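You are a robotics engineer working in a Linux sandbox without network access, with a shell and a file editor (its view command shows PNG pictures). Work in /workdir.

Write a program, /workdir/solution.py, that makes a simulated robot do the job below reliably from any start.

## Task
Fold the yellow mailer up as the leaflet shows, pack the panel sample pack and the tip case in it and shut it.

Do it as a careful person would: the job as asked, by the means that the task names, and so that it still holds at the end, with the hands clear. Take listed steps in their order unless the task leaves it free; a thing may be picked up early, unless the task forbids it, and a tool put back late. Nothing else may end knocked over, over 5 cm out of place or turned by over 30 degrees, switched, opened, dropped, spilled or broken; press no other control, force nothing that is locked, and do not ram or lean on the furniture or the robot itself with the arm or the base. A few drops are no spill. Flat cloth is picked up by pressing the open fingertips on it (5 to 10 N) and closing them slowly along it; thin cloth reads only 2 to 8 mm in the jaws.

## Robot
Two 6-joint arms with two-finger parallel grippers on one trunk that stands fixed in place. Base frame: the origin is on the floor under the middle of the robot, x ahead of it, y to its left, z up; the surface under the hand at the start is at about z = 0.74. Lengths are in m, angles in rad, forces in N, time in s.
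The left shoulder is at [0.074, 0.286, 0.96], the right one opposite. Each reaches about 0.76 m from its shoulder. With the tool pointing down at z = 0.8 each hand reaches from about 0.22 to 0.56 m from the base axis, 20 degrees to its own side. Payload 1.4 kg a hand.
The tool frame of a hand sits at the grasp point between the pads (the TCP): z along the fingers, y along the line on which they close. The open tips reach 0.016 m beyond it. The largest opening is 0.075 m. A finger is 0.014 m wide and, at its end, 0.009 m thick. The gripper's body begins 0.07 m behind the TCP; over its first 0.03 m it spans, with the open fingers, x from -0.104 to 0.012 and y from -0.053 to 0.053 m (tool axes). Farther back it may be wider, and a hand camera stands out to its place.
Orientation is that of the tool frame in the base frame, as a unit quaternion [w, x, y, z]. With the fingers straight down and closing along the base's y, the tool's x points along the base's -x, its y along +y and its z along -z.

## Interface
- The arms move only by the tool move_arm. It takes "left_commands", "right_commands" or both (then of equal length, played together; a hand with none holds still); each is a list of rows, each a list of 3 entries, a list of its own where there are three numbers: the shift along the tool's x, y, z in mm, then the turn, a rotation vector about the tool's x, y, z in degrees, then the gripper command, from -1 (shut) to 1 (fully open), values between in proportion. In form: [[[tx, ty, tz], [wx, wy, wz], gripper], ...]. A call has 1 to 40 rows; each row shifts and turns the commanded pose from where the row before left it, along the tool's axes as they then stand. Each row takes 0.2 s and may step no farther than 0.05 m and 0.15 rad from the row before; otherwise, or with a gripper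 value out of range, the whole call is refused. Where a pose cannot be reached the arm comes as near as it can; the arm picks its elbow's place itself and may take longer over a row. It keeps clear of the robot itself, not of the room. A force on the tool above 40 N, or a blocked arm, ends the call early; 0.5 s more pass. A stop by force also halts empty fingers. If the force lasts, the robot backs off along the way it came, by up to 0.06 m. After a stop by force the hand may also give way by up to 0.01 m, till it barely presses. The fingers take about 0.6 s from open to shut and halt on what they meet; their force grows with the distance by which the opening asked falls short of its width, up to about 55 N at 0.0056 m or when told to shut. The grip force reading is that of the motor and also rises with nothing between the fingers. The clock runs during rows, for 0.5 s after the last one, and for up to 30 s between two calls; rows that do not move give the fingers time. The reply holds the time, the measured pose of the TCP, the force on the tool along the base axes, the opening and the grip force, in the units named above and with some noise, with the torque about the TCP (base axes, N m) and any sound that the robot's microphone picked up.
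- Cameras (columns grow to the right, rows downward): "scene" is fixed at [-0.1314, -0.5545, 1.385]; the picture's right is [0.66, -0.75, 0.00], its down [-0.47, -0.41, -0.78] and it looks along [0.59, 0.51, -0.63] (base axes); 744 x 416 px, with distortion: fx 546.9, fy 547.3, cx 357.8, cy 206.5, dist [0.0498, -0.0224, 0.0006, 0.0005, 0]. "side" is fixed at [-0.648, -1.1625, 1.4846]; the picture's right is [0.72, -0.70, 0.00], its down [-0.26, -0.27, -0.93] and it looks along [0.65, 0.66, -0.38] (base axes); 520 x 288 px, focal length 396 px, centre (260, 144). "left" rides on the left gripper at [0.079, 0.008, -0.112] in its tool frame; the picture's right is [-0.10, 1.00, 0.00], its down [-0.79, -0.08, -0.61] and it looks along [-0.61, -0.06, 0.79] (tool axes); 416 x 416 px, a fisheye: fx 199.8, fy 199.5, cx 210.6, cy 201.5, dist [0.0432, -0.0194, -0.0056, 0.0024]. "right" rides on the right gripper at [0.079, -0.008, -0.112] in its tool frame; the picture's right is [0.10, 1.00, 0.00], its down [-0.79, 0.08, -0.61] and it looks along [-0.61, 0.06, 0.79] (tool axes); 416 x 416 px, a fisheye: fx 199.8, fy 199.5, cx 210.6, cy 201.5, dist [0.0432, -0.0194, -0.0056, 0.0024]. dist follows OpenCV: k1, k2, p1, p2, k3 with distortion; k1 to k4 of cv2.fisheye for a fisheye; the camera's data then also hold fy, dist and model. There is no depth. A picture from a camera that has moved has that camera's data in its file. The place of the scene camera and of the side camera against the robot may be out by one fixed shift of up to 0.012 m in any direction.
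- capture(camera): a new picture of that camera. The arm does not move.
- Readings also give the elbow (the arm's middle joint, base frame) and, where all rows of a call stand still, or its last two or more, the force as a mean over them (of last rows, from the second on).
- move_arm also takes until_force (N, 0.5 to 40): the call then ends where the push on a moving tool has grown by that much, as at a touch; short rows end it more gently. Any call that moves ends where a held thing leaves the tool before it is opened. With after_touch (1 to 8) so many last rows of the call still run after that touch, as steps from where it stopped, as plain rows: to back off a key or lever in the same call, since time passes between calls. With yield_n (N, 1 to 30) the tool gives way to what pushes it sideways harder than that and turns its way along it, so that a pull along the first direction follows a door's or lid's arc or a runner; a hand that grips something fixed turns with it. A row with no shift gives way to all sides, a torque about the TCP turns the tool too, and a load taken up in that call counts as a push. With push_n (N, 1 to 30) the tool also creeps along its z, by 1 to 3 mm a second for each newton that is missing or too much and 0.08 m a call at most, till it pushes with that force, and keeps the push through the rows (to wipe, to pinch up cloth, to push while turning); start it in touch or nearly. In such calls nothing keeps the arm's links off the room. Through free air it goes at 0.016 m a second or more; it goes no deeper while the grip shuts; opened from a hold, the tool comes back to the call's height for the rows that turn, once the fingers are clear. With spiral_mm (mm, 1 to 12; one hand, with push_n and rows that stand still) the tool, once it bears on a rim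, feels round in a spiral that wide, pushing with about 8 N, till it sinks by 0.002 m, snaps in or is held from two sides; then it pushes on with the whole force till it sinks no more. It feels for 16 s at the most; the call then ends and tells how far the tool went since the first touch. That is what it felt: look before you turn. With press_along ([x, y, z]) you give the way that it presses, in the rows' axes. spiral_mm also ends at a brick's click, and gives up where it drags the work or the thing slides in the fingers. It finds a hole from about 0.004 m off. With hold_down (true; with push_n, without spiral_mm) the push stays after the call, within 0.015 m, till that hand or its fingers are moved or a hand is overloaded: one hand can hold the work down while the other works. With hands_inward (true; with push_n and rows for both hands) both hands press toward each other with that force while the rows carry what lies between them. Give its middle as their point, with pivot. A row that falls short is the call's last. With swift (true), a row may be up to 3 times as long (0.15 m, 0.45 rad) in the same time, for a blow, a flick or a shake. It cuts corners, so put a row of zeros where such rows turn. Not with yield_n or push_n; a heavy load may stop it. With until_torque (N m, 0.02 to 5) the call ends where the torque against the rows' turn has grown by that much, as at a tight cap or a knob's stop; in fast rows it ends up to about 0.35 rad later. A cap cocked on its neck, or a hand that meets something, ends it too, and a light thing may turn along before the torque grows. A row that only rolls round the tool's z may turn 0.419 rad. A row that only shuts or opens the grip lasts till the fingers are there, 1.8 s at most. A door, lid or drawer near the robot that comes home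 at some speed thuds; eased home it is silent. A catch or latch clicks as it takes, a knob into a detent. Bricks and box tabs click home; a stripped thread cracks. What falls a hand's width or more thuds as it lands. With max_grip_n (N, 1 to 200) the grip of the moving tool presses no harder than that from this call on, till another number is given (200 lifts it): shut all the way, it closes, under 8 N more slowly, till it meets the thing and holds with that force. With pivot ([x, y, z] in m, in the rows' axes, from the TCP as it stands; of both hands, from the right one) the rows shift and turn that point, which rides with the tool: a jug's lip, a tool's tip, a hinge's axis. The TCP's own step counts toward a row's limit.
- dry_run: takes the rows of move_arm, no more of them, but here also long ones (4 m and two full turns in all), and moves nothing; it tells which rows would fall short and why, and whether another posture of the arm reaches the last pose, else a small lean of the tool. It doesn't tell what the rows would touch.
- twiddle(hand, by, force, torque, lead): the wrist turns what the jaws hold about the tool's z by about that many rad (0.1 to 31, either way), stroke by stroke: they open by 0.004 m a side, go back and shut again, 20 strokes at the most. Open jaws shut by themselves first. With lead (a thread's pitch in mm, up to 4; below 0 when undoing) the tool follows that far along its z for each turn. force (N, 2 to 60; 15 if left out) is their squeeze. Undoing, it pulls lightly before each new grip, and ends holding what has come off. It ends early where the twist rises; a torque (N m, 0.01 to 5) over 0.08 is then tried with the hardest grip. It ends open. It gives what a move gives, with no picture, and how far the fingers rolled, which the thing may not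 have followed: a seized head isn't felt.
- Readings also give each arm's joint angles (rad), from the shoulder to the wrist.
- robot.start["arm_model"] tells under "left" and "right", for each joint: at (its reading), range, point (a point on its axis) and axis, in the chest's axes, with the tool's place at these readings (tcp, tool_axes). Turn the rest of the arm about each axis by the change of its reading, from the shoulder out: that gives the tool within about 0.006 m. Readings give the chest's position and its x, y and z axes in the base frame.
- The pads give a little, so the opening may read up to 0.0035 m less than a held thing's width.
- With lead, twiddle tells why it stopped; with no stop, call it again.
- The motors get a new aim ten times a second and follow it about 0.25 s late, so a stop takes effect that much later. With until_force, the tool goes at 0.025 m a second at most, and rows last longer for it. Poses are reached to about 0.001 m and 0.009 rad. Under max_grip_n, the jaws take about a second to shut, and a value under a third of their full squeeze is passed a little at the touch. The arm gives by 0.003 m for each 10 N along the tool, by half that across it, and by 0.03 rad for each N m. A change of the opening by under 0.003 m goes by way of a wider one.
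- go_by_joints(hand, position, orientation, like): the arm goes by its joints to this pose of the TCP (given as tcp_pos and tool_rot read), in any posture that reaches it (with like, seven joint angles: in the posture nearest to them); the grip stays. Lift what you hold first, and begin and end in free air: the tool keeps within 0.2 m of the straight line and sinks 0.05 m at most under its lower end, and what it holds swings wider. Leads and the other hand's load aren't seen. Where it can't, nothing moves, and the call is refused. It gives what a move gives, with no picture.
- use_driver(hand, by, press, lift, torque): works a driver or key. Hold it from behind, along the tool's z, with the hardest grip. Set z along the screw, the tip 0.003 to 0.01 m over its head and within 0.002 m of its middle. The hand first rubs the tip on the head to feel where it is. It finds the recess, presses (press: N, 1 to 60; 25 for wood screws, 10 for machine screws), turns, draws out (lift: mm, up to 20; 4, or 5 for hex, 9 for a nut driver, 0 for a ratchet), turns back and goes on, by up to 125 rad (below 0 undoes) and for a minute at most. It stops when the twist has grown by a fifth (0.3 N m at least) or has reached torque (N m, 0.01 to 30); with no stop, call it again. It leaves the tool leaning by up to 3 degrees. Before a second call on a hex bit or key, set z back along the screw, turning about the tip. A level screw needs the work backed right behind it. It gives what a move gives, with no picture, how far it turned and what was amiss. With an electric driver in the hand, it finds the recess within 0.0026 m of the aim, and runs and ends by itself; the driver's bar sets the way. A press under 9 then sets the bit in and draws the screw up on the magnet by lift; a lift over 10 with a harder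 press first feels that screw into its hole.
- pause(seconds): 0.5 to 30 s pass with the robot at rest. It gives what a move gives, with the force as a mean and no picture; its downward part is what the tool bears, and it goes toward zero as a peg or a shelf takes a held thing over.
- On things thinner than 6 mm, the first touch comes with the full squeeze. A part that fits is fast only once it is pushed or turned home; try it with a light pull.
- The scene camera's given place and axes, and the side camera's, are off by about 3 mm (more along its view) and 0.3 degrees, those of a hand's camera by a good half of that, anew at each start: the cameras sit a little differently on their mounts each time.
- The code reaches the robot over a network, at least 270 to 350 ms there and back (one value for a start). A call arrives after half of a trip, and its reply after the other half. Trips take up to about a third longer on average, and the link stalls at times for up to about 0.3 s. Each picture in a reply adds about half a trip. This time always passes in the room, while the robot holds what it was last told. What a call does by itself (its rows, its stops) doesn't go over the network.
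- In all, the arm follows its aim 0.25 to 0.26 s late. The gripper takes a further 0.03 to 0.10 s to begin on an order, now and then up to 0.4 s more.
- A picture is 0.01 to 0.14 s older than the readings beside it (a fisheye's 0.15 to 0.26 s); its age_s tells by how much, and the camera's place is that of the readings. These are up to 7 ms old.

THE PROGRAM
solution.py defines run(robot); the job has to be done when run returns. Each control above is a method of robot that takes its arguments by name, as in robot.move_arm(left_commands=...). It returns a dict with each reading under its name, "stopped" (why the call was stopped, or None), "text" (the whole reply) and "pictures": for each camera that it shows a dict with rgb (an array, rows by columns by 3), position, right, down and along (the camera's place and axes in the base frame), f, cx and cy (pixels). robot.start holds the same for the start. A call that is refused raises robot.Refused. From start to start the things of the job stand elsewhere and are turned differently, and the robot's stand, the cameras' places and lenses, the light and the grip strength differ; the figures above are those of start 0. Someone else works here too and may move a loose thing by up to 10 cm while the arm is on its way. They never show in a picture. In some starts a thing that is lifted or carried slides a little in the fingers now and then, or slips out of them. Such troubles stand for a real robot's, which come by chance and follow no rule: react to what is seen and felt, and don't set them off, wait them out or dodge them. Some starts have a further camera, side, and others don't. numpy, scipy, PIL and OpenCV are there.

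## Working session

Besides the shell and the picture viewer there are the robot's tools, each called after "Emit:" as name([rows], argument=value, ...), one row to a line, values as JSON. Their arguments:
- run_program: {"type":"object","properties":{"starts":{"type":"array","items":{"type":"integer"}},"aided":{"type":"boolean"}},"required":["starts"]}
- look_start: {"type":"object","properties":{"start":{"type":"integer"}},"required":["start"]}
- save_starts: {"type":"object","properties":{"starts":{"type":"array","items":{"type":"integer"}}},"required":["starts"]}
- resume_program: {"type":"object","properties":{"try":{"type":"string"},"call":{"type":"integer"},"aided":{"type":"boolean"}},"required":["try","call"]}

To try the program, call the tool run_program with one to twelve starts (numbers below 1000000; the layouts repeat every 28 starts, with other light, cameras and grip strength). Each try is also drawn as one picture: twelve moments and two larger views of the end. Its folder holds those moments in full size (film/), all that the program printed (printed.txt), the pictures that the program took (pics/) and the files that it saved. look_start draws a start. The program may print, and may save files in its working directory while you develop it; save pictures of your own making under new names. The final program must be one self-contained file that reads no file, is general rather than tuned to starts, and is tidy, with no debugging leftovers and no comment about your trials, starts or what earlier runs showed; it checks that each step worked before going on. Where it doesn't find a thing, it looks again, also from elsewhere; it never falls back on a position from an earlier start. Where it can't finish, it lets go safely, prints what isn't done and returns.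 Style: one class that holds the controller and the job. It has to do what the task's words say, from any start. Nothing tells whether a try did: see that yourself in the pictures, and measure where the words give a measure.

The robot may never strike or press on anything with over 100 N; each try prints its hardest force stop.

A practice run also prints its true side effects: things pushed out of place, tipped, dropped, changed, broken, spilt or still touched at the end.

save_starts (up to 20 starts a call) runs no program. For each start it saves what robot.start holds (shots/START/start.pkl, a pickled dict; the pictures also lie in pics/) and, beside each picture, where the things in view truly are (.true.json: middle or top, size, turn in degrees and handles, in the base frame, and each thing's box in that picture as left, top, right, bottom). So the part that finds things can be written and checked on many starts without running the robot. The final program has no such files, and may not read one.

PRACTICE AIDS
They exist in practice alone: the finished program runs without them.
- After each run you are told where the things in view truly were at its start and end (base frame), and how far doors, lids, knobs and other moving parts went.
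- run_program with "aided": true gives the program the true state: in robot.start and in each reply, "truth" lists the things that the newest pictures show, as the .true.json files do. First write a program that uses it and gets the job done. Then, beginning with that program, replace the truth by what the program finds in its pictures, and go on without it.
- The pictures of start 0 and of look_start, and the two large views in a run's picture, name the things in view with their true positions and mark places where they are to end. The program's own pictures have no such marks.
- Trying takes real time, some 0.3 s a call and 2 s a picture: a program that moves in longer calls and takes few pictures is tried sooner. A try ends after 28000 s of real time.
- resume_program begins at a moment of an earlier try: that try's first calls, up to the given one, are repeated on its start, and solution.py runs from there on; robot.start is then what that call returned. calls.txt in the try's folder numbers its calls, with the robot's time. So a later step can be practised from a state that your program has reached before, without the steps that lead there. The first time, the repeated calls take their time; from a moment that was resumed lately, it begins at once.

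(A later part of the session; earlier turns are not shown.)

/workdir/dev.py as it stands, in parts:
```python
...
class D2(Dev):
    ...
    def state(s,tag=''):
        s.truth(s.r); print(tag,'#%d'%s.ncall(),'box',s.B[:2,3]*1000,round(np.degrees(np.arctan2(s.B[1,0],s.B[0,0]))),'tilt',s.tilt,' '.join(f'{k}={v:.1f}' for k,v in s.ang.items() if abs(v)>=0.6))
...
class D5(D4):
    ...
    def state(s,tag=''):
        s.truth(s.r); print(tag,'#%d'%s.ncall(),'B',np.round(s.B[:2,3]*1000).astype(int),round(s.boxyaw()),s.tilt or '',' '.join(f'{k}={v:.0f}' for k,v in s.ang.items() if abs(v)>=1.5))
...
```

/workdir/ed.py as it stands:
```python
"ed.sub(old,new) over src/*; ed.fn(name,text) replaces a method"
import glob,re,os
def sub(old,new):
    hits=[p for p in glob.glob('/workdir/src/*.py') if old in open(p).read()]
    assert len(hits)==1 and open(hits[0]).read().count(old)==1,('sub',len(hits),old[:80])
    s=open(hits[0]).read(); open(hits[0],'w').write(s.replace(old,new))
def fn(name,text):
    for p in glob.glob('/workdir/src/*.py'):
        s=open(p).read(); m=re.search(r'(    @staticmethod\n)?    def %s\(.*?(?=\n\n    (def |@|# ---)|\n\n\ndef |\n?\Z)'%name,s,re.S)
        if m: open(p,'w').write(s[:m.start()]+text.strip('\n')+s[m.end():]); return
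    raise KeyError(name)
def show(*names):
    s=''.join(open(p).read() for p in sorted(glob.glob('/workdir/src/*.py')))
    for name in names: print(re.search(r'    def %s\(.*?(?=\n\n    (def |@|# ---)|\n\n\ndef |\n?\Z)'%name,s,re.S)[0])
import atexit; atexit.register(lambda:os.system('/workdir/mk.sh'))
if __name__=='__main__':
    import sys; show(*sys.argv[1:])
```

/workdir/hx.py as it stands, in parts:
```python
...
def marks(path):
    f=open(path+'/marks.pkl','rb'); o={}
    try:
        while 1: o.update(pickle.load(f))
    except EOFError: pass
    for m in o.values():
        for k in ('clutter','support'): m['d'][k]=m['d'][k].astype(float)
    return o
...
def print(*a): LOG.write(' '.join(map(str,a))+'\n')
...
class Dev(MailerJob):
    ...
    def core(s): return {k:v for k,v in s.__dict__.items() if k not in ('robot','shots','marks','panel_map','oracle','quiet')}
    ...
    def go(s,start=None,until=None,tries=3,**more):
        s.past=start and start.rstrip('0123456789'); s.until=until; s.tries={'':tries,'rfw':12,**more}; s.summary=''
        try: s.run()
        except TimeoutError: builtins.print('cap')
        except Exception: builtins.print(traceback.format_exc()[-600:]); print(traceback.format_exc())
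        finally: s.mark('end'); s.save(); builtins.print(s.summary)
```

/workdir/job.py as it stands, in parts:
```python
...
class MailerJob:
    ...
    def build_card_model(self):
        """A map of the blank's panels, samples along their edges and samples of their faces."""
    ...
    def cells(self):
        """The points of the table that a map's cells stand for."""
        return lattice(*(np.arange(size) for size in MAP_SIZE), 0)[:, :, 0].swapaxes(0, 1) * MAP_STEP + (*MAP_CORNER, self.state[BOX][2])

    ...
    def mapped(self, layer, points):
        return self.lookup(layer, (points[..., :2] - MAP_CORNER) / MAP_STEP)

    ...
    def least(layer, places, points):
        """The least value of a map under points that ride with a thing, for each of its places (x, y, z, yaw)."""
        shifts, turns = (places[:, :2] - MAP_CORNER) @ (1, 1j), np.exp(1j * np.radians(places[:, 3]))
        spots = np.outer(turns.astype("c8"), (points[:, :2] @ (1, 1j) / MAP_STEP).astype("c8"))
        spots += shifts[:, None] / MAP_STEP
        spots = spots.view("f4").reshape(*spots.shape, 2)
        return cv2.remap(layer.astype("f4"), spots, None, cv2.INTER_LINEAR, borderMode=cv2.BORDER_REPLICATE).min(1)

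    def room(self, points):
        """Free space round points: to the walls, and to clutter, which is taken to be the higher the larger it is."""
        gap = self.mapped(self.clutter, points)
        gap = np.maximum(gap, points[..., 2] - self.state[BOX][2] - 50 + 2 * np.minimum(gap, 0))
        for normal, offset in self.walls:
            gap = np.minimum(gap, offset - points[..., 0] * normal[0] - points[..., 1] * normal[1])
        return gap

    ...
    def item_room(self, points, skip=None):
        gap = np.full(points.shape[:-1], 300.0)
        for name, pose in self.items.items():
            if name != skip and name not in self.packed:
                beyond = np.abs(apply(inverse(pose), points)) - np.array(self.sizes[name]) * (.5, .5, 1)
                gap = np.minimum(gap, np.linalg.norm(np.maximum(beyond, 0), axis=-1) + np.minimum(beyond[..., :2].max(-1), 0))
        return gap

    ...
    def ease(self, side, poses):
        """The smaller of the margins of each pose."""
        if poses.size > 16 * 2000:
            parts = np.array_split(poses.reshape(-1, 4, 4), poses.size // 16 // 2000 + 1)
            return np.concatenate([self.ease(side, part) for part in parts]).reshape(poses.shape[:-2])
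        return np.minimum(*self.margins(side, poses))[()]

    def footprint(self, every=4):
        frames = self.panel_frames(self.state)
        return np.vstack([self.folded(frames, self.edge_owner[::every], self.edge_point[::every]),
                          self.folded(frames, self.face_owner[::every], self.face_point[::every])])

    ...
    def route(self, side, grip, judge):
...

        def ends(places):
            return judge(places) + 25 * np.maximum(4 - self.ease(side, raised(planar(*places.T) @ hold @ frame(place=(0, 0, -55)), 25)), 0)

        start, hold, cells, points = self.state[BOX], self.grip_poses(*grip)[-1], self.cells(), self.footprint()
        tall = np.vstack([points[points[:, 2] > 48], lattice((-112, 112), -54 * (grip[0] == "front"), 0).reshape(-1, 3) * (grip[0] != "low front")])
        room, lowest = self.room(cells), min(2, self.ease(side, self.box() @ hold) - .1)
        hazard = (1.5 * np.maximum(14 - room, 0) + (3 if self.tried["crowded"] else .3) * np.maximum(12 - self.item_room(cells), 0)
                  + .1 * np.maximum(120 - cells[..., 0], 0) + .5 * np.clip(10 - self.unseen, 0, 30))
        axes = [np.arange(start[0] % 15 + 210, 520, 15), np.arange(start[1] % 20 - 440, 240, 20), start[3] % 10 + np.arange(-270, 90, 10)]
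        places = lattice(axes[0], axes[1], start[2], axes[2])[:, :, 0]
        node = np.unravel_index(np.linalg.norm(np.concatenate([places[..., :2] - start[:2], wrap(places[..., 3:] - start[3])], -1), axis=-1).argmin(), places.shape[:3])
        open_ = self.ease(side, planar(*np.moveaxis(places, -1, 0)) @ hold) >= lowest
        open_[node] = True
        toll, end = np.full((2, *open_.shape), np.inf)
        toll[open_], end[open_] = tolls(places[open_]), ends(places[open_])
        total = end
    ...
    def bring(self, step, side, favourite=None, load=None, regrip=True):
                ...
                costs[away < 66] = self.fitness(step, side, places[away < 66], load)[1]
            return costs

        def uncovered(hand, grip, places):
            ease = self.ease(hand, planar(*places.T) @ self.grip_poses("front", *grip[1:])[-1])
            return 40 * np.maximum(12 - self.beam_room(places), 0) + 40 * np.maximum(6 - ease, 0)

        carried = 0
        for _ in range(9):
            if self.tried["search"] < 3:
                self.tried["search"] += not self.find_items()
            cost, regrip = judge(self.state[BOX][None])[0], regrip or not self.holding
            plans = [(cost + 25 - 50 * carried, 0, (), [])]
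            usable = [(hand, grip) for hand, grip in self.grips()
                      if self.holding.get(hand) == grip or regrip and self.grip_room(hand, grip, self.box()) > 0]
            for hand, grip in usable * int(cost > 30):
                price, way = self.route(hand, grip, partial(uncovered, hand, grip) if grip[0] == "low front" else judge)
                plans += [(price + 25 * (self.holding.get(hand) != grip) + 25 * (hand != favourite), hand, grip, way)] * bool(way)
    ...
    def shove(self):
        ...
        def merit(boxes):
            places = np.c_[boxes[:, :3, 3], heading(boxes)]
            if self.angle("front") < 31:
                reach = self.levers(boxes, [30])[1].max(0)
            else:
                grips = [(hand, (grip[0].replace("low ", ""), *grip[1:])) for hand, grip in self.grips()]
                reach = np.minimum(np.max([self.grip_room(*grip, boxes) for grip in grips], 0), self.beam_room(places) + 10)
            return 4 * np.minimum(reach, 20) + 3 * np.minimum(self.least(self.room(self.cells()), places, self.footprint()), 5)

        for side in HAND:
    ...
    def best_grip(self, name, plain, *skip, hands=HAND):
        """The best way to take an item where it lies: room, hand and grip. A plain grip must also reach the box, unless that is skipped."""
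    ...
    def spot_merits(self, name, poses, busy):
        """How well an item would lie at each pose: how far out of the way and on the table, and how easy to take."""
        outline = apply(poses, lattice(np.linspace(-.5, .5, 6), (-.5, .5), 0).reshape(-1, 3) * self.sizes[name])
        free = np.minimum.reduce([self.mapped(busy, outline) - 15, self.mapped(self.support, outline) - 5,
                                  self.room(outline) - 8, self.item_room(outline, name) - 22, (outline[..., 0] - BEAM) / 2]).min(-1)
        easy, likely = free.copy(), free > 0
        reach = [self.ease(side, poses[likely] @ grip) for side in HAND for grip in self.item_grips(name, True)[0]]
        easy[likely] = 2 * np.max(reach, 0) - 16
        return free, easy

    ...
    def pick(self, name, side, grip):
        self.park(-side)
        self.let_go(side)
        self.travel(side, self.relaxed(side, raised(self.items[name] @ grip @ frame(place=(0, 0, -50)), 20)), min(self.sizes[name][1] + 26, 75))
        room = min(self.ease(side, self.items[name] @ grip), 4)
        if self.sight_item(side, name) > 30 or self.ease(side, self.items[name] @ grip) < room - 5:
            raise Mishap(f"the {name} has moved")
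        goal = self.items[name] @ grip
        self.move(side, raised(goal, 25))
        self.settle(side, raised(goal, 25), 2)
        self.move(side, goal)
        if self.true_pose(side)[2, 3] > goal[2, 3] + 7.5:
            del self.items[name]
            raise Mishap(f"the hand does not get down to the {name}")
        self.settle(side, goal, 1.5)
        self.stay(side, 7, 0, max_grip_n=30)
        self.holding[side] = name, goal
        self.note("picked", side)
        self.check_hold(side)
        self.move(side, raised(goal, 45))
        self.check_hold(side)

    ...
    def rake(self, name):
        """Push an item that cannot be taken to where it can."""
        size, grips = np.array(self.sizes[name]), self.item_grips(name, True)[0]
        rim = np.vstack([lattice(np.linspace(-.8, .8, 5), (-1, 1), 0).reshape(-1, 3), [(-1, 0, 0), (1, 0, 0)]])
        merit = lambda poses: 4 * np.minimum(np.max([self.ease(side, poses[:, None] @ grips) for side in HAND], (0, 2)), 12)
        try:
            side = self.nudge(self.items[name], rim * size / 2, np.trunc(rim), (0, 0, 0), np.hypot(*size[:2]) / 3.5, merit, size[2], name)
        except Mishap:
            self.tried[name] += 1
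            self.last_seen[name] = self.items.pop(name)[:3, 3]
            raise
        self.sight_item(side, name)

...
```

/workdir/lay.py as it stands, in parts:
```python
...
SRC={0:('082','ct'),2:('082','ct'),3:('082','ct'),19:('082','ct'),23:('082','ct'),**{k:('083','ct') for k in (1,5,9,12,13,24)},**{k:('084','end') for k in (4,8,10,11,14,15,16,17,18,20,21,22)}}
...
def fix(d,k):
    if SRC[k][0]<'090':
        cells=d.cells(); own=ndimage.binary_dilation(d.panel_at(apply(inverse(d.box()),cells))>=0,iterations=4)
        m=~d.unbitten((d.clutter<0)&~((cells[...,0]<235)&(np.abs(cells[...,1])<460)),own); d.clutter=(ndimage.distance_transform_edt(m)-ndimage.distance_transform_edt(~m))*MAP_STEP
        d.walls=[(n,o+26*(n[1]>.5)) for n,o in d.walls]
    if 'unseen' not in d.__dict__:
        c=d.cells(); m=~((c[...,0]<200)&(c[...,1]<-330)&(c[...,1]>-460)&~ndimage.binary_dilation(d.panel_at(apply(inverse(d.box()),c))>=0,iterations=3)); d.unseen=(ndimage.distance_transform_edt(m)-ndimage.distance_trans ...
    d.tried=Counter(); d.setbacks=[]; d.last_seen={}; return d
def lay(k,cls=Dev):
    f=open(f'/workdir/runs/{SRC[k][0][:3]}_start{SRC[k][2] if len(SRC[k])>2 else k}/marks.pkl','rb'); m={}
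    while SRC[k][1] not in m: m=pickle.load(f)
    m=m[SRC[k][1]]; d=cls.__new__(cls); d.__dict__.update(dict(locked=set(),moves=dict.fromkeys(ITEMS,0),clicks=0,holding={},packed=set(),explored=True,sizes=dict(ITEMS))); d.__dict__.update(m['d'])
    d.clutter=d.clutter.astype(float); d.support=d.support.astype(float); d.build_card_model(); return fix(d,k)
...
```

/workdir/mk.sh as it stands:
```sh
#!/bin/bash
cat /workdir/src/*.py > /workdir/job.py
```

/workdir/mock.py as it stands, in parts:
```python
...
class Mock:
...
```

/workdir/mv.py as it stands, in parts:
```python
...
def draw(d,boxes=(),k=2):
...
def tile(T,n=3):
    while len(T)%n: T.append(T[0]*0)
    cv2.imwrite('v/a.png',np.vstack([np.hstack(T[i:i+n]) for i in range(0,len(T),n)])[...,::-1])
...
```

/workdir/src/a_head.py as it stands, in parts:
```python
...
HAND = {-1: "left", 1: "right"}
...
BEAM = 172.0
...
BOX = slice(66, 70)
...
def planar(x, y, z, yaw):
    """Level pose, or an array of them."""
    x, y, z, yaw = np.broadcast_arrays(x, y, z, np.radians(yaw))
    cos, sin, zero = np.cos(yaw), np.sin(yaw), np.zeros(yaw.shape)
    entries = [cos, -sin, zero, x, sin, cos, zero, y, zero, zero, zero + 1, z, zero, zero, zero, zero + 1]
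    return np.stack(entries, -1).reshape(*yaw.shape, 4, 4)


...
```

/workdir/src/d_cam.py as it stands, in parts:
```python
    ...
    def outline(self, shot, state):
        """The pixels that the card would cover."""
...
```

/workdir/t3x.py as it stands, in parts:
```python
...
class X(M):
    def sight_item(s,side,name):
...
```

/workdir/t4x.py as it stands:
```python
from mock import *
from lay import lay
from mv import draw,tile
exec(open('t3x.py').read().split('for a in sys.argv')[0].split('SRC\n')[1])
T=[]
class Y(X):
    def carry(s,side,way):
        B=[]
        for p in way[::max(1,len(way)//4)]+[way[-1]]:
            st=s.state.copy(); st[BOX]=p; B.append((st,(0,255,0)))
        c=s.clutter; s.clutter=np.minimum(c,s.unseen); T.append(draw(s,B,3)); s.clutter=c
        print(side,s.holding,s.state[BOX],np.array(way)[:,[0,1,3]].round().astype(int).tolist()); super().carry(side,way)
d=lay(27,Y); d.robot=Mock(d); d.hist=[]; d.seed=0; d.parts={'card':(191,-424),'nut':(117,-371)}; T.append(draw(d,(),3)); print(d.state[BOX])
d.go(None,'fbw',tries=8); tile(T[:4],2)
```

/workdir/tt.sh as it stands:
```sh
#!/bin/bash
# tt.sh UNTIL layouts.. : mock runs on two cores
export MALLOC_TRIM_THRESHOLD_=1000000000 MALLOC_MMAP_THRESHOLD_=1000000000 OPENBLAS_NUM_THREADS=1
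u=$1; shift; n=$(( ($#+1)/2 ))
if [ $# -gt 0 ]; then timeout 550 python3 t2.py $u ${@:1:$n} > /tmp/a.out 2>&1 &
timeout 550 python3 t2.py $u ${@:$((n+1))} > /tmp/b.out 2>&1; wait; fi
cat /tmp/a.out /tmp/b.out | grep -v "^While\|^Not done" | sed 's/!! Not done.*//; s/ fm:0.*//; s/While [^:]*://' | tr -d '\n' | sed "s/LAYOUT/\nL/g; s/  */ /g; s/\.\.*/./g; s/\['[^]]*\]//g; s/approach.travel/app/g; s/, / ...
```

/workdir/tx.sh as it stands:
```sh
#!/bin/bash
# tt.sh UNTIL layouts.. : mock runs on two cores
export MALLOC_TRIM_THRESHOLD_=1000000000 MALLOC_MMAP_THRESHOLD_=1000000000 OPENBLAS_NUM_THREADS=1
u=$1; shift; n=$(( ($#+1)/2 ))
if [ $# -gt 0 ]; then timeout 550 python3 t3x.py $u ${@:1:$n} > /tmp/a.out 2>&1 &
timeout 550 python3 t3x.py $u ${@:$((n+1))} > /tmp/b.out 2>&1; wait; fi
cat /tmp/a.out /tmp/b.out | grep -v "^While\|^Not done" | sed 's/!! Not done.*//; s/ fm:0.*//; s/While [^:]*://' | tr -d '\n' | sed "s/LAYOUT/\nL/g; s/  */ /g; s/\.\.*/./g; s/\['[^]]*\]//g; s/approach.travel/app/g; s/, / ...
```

View /workdir/v/a.png

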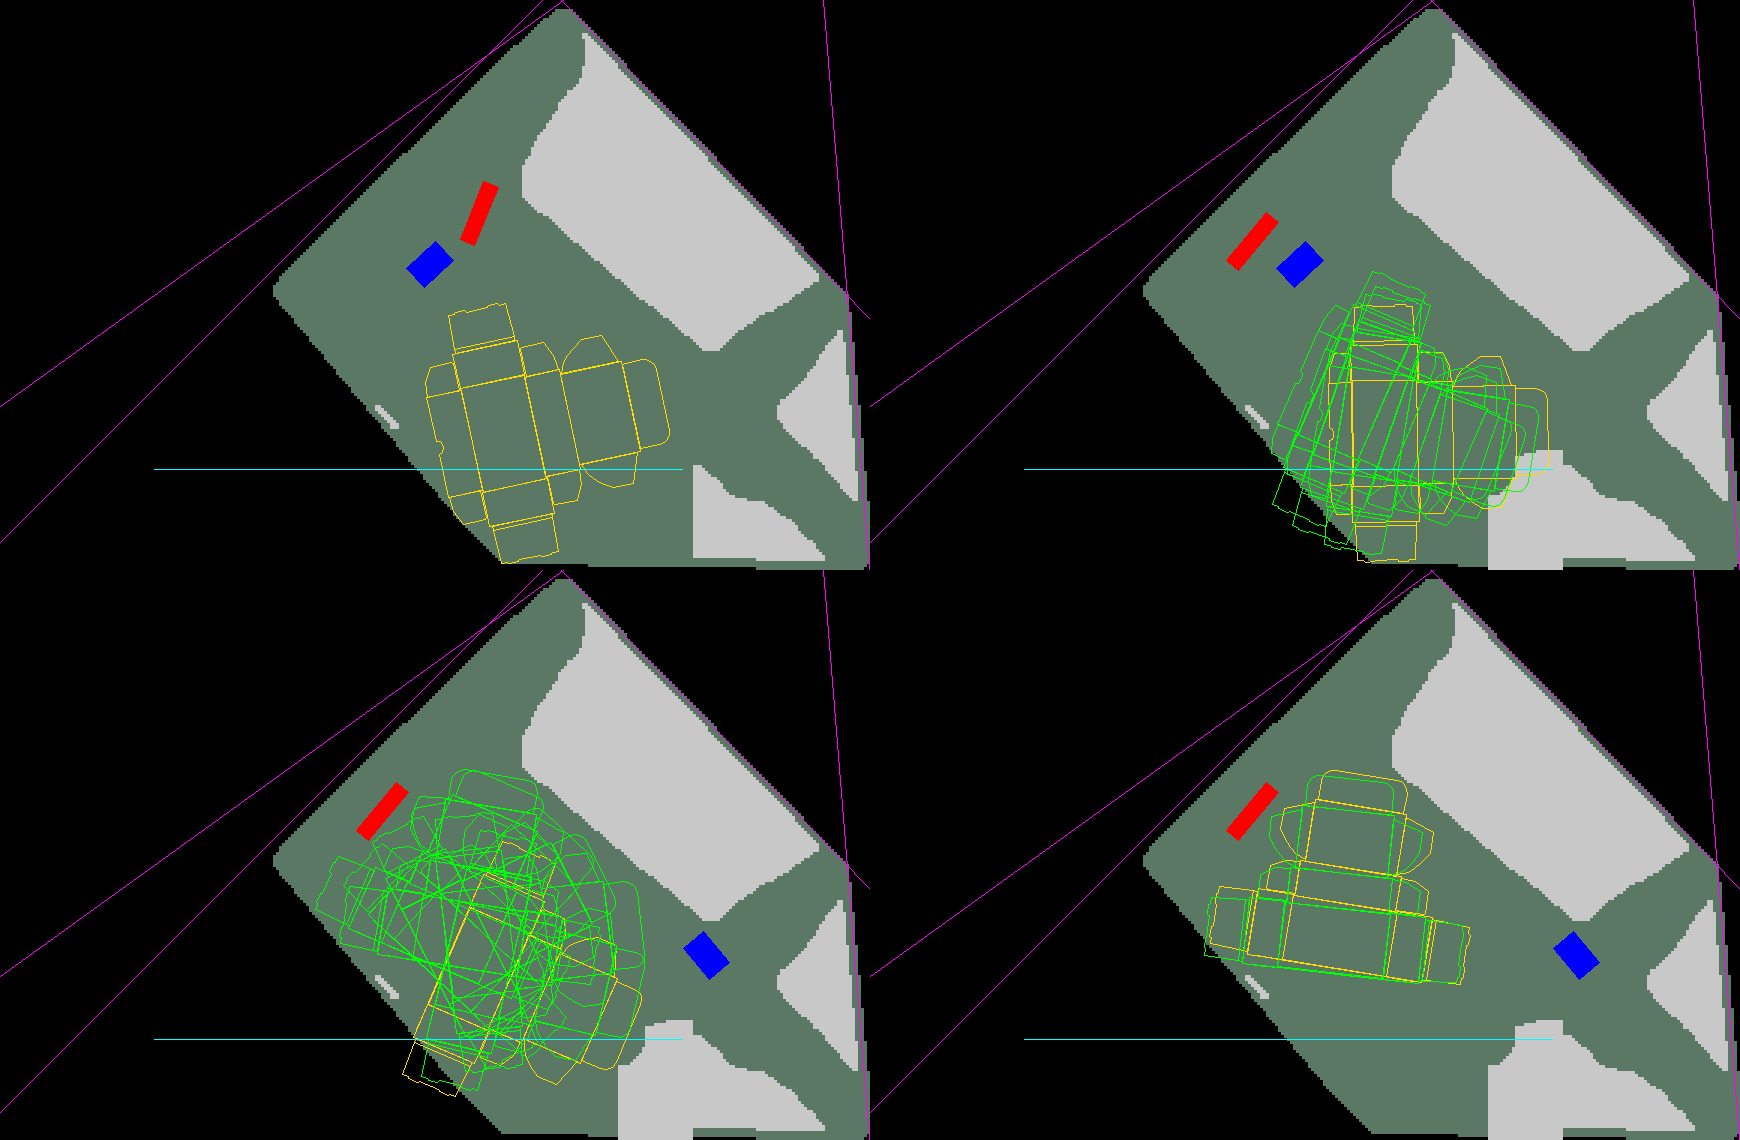

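```bash
cd /workdir && cat > e_.py <<'P'
from ed import *
sub('''            return 4 * np.minimum(reach, 20) + 3 * np.minimum(self.least(self.room(self.cells()), places, self.footprint()), 5)
''','''            room, known = (np.minimum(self.least(layer, places, self.footprint()), 5) for layer in (self.room(self.cells()), self.unseen))
            return 4 * np.minimum(reach, 20) + 3 * room + 15 * known
''')
P
python3 e_.py; OPENBLAS_NUM_THREADS=1 python3 t4x.py | cut -c1-500
cat > t5x.py <<'P'
from hx import *
from t9s import *
P
sed -n 1,30p t9s.py | cut -c1-220; ls *.py | tr '\n' ' '
```

```text
[ 224.7 -141.8  741.9 -167.9]
..rfw2 ..{nudge box}{nudge box}{nudge box}{nudge box}{nudge box}{stage sample pack 42 [ 320. -450.]}{stage tip case 36 [ 245. -420.]}1 {1: ('front', -1, -1)} [ 305.6  -71.6  741.9 -129.1] [[321, -72, -119], [336, -72, -109], [324, -107, -96]]
c+ 1 {1: ('front', 1, 1)} [ 324.1 -106.3  741.9  -96.1] [[339, -126, -96], [350, -161, -83]]
c+ !! Not done: folding the back wall, folding the front wall, folding the left back ear, folding the left front ear, folding the right back ear, folding the right front ear, rolling the right wall, rolling the left wall, packing the tip case, packing the sample pack, folding the right wing, folding the tuck flap, folding the left wing, shutting the lid
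Not done: folding the back wall, folding the front wall, folding the left back ear, foldin
. fm:0 rfw:2 fb:0 fbw:1
import pickle
def shots(run):
    f=open(run+'/shots.pkl','rb')
    try:
        while 1: yield pickle.load(f)
    except EOFError: pass
bm.py cal1.py cal2.py cal3.py cal4.py cam.py chk.py d1.py d2.py d3.py d4.py d5.py d6.py d7.py design.py dev.py dg.py e1.py e_.py ed.py final.py flat.py g3.py geo.py guard.py guard2.py hand.py handv.py hx.py job.py lay.py lib0.py m1.py m2.py m3.py m4.py m5.py m6.py mask1.py mock.py mont.py mt.py mv.py ov.py pe.py pe2.py q.py q2.py q3.py q4.py q5.py q6.py r1.py r2.py r3.py solution.py stub.py stub2.py sv.py t1.py t2.py t3.py t3x.py t4.py t4x.py t5.py t5x.py t6.py t7.py t8.py t9.py t9s.py tmpl.py tmpl2.py 
```

View /workdir/v/a.png

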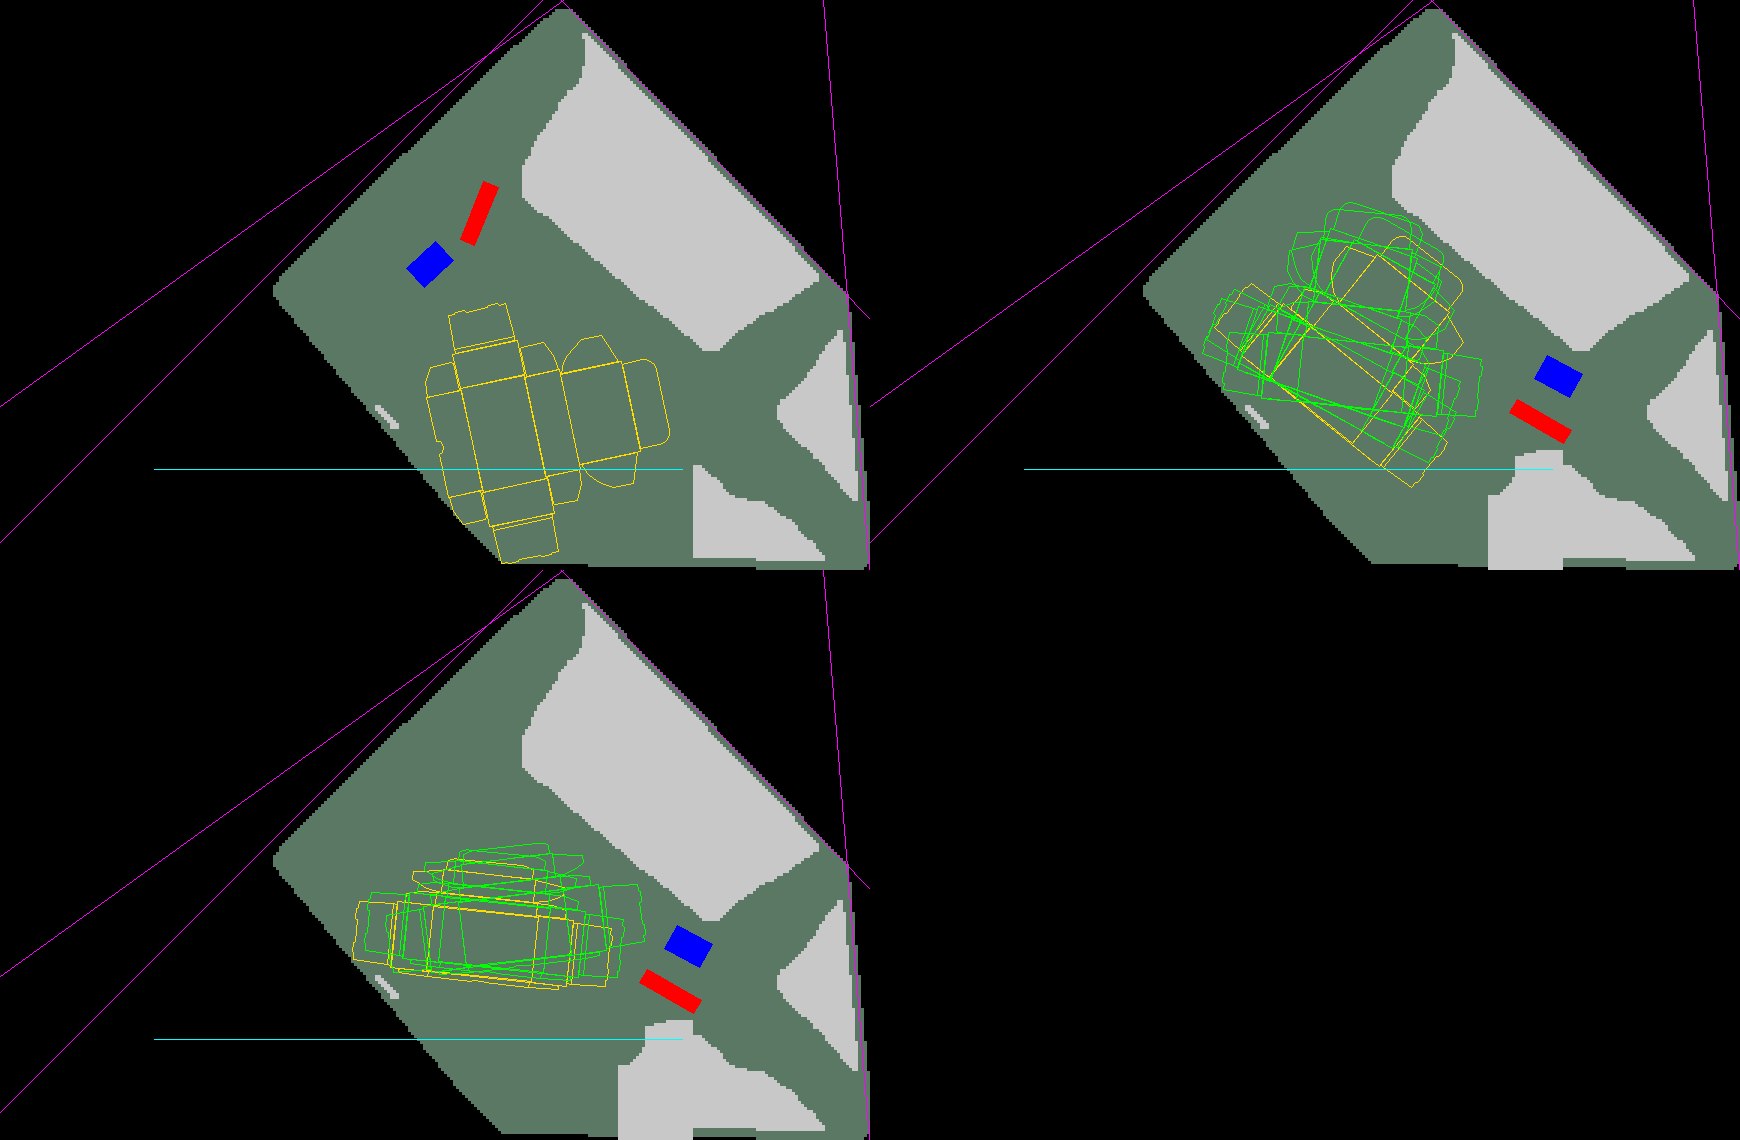

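```bash
cd /workdir && cat > e_.py <<'P'
from ed import *
sub('''                                  self.room(outline) - 8, self.item_room(outline, name) - 22, (outline[..., 0] - BEAM) / 2]).min(-1)''',
'''                                  self.mapped(self.unseen, outline) - 15, self.room(outline) - 8,
                                  self.item_room(outline, name) - 22, (outline[..., 0] - BEAM) / 2]).min(-1)''')
sub('''        for _ in range(9):
            if self.tried["search"] < 3:''','''        for _ in range(13):
            if self.tried["search"] < 3:''')
P
python3 e_.py; W=700 ./tx.sh fbw 20 26 2 17 10 21 13 18; NOU=1 W=700 ./tx.sh fbw 20 26 2 17 10 21 13 18
```

```text
L 20.rfw2 .{nudge box}{nudge box}{nudge box}{stage sample pack 19 [ 230. -480.]}c+ {stage tip case 35 [ 350. -480.]}c+ c+ .
L 26.{nudge box}rfw2 {nudge box}rfw3 {nudge box}rfw4 rfw5 .{stage tip case 41 [ 245. -480.]}{stage sample pack 29 [ 350. -435.]}c+ c+ .
L 2.{nudge box}rfw2 {nudge box}rfw3 {nudge box}rfw4 rfw5 .{stage tip case 37 [ 245. -480.]}{stage sample pack 19 [395. 45.]}{stage sample pack 18 [440. 30.]}c+ c+ .
L 17.rfw2 .c+ c+ .
L 10.rfw2 .{nudge box}{nudge box}{stage sample pack 16 [ 395. -480.]}{stage tip case 24 [ 260. -480.]}c+ c+ .
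L 21.rfw2 rfw3 .{stage sample pack 14 [ 245. -480.]}c+ {stage tip case 31 [245. -30.]}c- c+ {stage tip case 36 [ 245. -345.]}c+ c+ .
L 13.rfw2 .{stage sample pack 39 [470. 120.]}{stage tip case 27 [560. 60.]}c+ c+ .
L 18.{nudge box}rfw2 rfw3 .{stage sample pack 38 [ 260. -480.]}{stage tip case -5 [ 350. -420.]}c+ {stage tip case 40 [ 350. -375.]}c+ .


L 20.rfw2 .{nudge box}{nudge box}{nudge box}{stage sample pack 19 [ 230. -480.]}c+ {stage tip case 35 [ 350. -480.]}c+ c+ .
L 26.{nudge box}rfw2 {nudge box}rfw3 {nudge box}rfw4 rfw5 .{stage tip case 41 [ 245. -480.]}{stage sample pack 29 [ 350. -435.]}c+ c+ .
L 2.{nudge box}rfw2 {nudge box}rfw3 {nudge box}rfw4 rfw5 .{stage tip case 37 [ 245. -480.]}{stage sample pack 19 [395. 45.]}{stage sample pack 18 [440. 30.]}c+ c+ .
L 17.rfw2 .c+ c+ .
L 10.rfw2 .{nudge box}{nudge box}{stage sample pack 16 [ 395. -480.]}{stage tip case 30 [ 275. -480.]}c+ c+ .
L 21.rfw2 rfw3 .{stage tip case 46 [395. 90.]}c+ {stage sample pack 25 [ 275. -480.]}c+ {stage tip case 33 [ 260. -375.]}c+ c+ .
L 13.rfw2 .{stage sample pack 39 [470. 120.]}{stage tip case 27 [560. 60.]}c+ c+ .
L 18.{nudge box}rfw2 rfw3 .{stage sample pack 38 [ 245. -480.]}{stage tip case -5 [ 350. -420.]}{stage tip case 30 [ 320. -480.]}c+ c+ .
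```

```bash
cd /workdir && cat > t6x.py <<'P'
from mock import *
from lay import fix,SRC
exec(open('t3x.py').read().split('for a in sys.argv')[0].split('SRC\n')[1])
for a in sys.argv[2:]:
    run,x,y,yaw=a.split(':')
    m=marks('runs/'+run)['ptc']; d=X.__new__(X); d.__dict__.update(m['d']); d.build_card_model(); fix(d,18); d.robot=Mock(d); d.hist=[]; d.seed=0; d.parts={}
    d.items['tip case']=planar(float(x),float(y),d.state[BOX][2],float(yaw)); d.state[BOX][:2]=480,-117; d.moves['tip case']=1
    print('\nLAYOUT',a,d.state[BOX],d.mapped(d.support,d.items['tip case'][:3,3]),[round(d.best_grip('tip case',*k)[0]) for k in ((True,'mailer'),(False,'mailer'),(False,))]); d.go('ptc',sys.argv[1],tries=8)
P
sed 's/t2.py/t6x.py/g' tt.sh > ty.sh; chmod +x ty.sh; V=1 W=900 ./ty.sh ptc 093_start46:578:26:-75 093_start46:565:20:-75 093_start46:600:0:-60 093_start46:640:-60:-45; W=1200 ./tx.sh sl 21 18:2
```

```text
L 093_start46:578:26:-75 [ 480. -117. 740.3 -74.4] 35.34375 [-54,15,-17]ptc c+ room aside 16 [318. -7. 740. -48.]{stage tip case 46 [ 590. -195.]} stage tip case 46 [ 590. -195.]ptc2 room pack 16 [318. -7. 740. -48.] packed [ 4. 27.]end ptc:2
L 093_start46:565:20:-75 [ 480. -117. 740.3 -74.4] 49.5 [-40,25,-13]ptc c+ room aside 12 [ 386. -307. 740. -144.]{stage tip case 51 [515. 15.]} stage tip case 51 [515. 15.]ptc2 c+ room pack 22 [ 371. -147. 740. -64.] packed [ 4. 27.]end ptc:2
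L 093_start46:600:0:-60 [ 480. -117. 740.3 -74.4] 39.0625 [-62,-3,-3]ptc c+ room aside 25 [ 423. -187. 740. -51.]{nudge tip case}ptc2 room aside 25 [ 423. -187. 740. -51.]{nudge tip case}ptc3 c+ room aside 25 [ 423. -167. 740. -61.]{nudge tip case}ptc4 c- room aside 24 [ 408. -147. 740. -61.]{nudge tip case}ptc5 c- room aside 25 [ 408. -167. 740. -71.]{nudge tip case}ptc6 c- room aside 25 [ 393. -167. 740. -61.]{nudge tip case}ptc7 c- room aside 25 [ 393. -187. 740. -71.]{nudge tip case}ptc8 c- room aside 25 [ 378. -187. 740. -81.]{nudge tip case}end ptc:8
L 093_start46:640:-60:-45 [ 480. -117. 740.3 -74.4] 53.15625 [-122,19,2]ptc c+ room aside 22 [ 420. -177. 740. -44.]{stage tip case 41 [440. 105.]} stage tip case 41 [440. 105.]ptc2 c+ room pack 25 [ 375. -117. 740. -44.] packed [ 4. 27.]end ptc:2


L 21.rfw2 rfw3 .{stage sample pack 14 [ 245. -480.]}c+ {stage tip case 31 [245. -30.]}c- c+ {stage tip case 36 [ 245. -345.]}c+ c+ .c+ {stage sample pack 31 [350. 90.]}{stage tip case 34 [470. 0.]}c+ . [-1 fold_ear/push_ear room:-19@[-107,-77,26]].{stage sample pack 17 [245. 0.]}c- <pushed  1><pushed  2>(OVER item)c- .c- .c+ .c+ .c+ .c- .c- .c+ .c+ .
L 18:2.{nudge box}rfw2 rfw3 .{stage sample pack 38 [ 260. -480.]}{moved s [425. 80.]}!! the sample pack has moved.fbw2 {stage tip case 32 [ 290. -450.]}c+ c+ .c+ .c- {stage sample pack 32 [ 545. -105.]}<lack 17>c- .c- .c+ .c- <lack 14>.c- .c- .c- .c+ .
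```

```bash
cd /workdir && cat > e_.py <<'P'
from ed import *
sub('''+ .5 * np.clip(10 - self.unseen, 0, 30))''','''+ .2 * np.clip(10 - self.unseen, 0, 30))''')
sub('''        merit = lambda poses: 4 * np.minimum(np.max([self.ease(side, poses[:, None] @ grips) for side in HAND], (0, 2)), 12)
''','''        merit = lambda poses: (4 * np.minimum(np.max([self.ease(side, poses[:, None] @ grips) for side in HAND], (0, 2)), 12)
                               + 15 * np.minimum(self.mapped(self.support, poses[:, :3, 3]) - 25, 0))
''')
sub('''            raise
        self.sight_item(side, name)
''','''            raise
        self.tried[name] += .5
        self.sight_item(side, name)
''')
P
python3 e_.py; (NOU=1 OPENBLAS_NUM_THREADS=1 python3 t3x.py frfe 21 > /tmp/c.out &  OPENBLAS_NUM_THREADS=1 python3 t3x.py frfe 21 > /tmp/d.out; wait; cat /tmp/c.out /tmp/d.out | grep -v "^While\|^Not done" | sed 's/!! Not done.*//' | tr -d '\n' | cut -c1-1500; echo); V=1 W=900 ./ty.sh ptc 093_start46:600:0:-60 093_start46:620:-10:-45
```

```text
LAYOUT 21..rfw2 rfw3 ..{stage tip case 46 [395.  90.]}c+ {stage sample pack 25 [ 275. -480.]}c+ {stage tip case 33 [ 260. -375.]}c+ c+ ..{stage sample pack 20 [ 215. -480.]}{stage tip case 18 [230. -15.]}c+ . [-1 fold_ear/push_ear room:-19@[-107, -77, 26]].c- .. fm:0 rfw:3 fb:0 fbw:1 ffw:1 flbe:1 flfe:1 frbe:1 frfe:1LAYOUT 21..rfw2 rfw3 ..{stage sample pack 44 [380.  90.]}{stage sample pack 18 [ 245. -480.]}c+ {stage tip case 31 [245. -30.]}c- c+ {stage tip case 36 [ 245. -345.]}c+ c+ ..c+ {stage sample pack 31 [350.  90.]}{stage tip case 34 [470.   0.]}c+ . [-1 fold_ear/push_ear room:-19@[-107, -77, 26]].{stage sample pack 17 [245.   0.]}c- <pushed ['sample pack'] 1><pushed ['tip case'] 2>(OVER item)c- .. fm:0 rfw:3 fb:0 fbw:1 ffw:1 flbe:1 flfe:1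 frbe:1 frfe:1


L 093_start46:600:0:-60 [ 480. -117. 740.3 -74.4] 39.0625 [-62,-3,-3]ptc c+ room aside 25 [ 423. -187. 740. -51.]{nudge tip case}ptc2 room aside 25 [ 423. -187. 740. -51.]{nudge tip case}ptc3 c+ room aside 25 [ 423. -167. 740. -61.]{nudge tip case}ptc4 c- room aside 24 [ 408. -147. 740. -61.]{nudge tip case}ptc5 c- room aside 25 [ 408. -167. 740. -71.]{nudge tip case}ptc6 c- room aside 25 [ 393. -167. 740. -61.]{nudge tip case}ptc7 c- room aside 25 [ 393. -187. 740. -71.]{nudge tip case}ptc8 c- room aside 25 [ 378. -187. 740. -81.]{nudge tip case}end ptc:8
L 093_start46:620:-10:-45 [ 480. -117. 740.3 -74.4] 32.0 [-94,-1,-1]ptc c+ room aside 23 [ 435. -157. 740. -44.]{nudge tip case}ptc2 room aside 22 [ 435. -157. 740. -44.]{nudge tip case}ptc3 c+ room aside 25 [ 420. -157. 740. -54.]!! no place to push at is in reach.ptc4 ries)) File "/workdir/job.py",line 2354,in achieve action() ~~~~~~^^ File "/workdir/hx.py",line 119,in act action(); s.tell(' end') ~~~~~~^^ File "/workdir/job.py",line 2269,in pack if not self.find_items() and name not in self.items: ~~~~~~~~~~~~~~~^^ File "/workdir/job.py",line 2154,in find_items shots.append(self.snap(side)) ~~~~~~~~~^^^^^^ File "/workdir/job.py",line 409,in snap reply = self.robot.capture(camera=HAND[side]) ^^^^^^^^^^^^^^^^^^AttributeError: 'Mock' object has no attribute 'capture'Traceback (most recent call last): File "/workdir/hx.py",line 125,in go try: s.run() ~~~~~^^ File "/workdir/job.py",line 23
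```

```bash
cd /workdir && cat > t7x.py <<'P'
from mock import *
from lay import lay
from mv import draw,tile
exec(open('t3x.py').read().split('for a in sys.argv')[0].split('SRC\n')[1])
T=[]
class Y(X):
    def clear_way(s,step,side,way):
        n=s.tried['crowded']; s.log=[]; r=super().clear_way(step,side,way)
        if s.tried['crowded']>n:
            B=[]
            for p in way[::max(1,len(way)//3)]+way[-1:]:
                st=s.state.copy(); st[BOX]=p; B.append((st,(0,255,0)))
            T.append(draw(s,B,3)); print(step,side,s.state[BOX],np.array(way)[:,[0,1,3]].round().astype(int).tolist() if way else '',s.log)
            pickle.dump((s.core(),step,side,way),open('/tmp/cw%d.pkl'%len(T),'wb'))
        return r
    def stage(s,name,busy,anywhere=False):
        r=super().stage(name,busy,anywhere); s.log.append((name[0],anywhere,[round(s.best_grip(name,False,hands=[h])[0]) for h in HAND],r)); return r
for a in sys.argv[1:]:
    k,seed=(list(map(int,a.split(':')))+[0])[:2]
    d=lay(k,Y); d.robot=Mock(d); d.hist=[]; d.seed=seed; d.done_=0; d.parts={}
    d.go(None,'frfe',tries=8)
tile(T[:4],2)
P
OPENBLAS_NUM_THREADS=1 python3 t7x.py 21 2 | grep -v "^Not" | cut -c1-900
```

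```text
..rfw2 rfw3 ..{stage sample pack 44 [380.  90.]}{stage sample pack 18 [ 245. -480.]}c+ {stage tip case 31 [245. -30.]}c- c+ {stage tip case 36 [ 245. -345.]}c+ c+ ..c+ {stage sample pack 31 [350.  90.]}{stage tip case 34 [470.   0.]}c+ . [-1 fold_ear/push_ear room:-19@[-107, -77, 26]]
.{stage sample pack 17 [245.   0.]}c- <pushed ['sample pack'] 1>ears 1 [ 331.9 -140.3  740.9  263.6] [[317, -120, -106], [317, -100, -106], [317, -80, -96], [332, -60, -96], [347, -40, -86], [366, -10, -73]] [('s', False, [23, -36], False), ('s', False, [23, -36], False), ('s', True, [23, -36], False), ('s', True, [23, -36], False)]
<pushed ['tip case'] 2>ears 1 [ 331.9 -140.3  740.9  263.6] [[317, -120, -106], [317, -100, -106], [317, -80, -116], [332, -60, -106], [347, -40, -96], [359, -15, -80]] [('t', False, [23, 0], False), ('t', False, [23, 0], False), ('t', True, [23, 0], False), ('t', True, [23, 0], False)]
(OVER item)c- .!! Not done: folding the right front ear, rolling the right wall, rolling the left wall, packing the tip case, packing the sample pack, folding the right wing, folding the tuck flap, folding the left wing, shutting the lid
. fm:0 rfw:3 fb:0 fbw:1 ffw:1 flbe:1 flfe:1 frbe:1 frfe:1
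..{nudge box}rfw2 {nudge box}rfw3 {nudge box}rfw4 rfw5 ..{stage tip case 37 [ 245. -480.]}{stage sample pack 19 [395.  45.]}{stage sample pack 18 [440.  30.]}c+ c+ ..c+ ..c- <pushed ['sample pack'] 1>ears 1 [ 363.  -155.9  742.2  -81.3] [[348, -136, -91], [333, -116, -101], [333, -96, -101], [348, -76, -101], [359, -51, -88]] [('s', False, [20, -12], False), ('s', False, [20, -12], False), ('s', True, [20, -12], False), ('s', True, [20, -12], False)]
c- {stage sample pack 43 [ 560. -270.]}<lack 20><lack 25>c- .!! Not done: folding the right front ear, rolling the right wall, rolling the left wall, packing the tip case, packing the sample pack, folding the right wing, folding the tuck flap, folding the left wing, shutting the lid
. fm:0 rfw:5 fb:0 fbw:1 ffw:1 flbe:1 flfe:1 frbe:1 frfe:1
```

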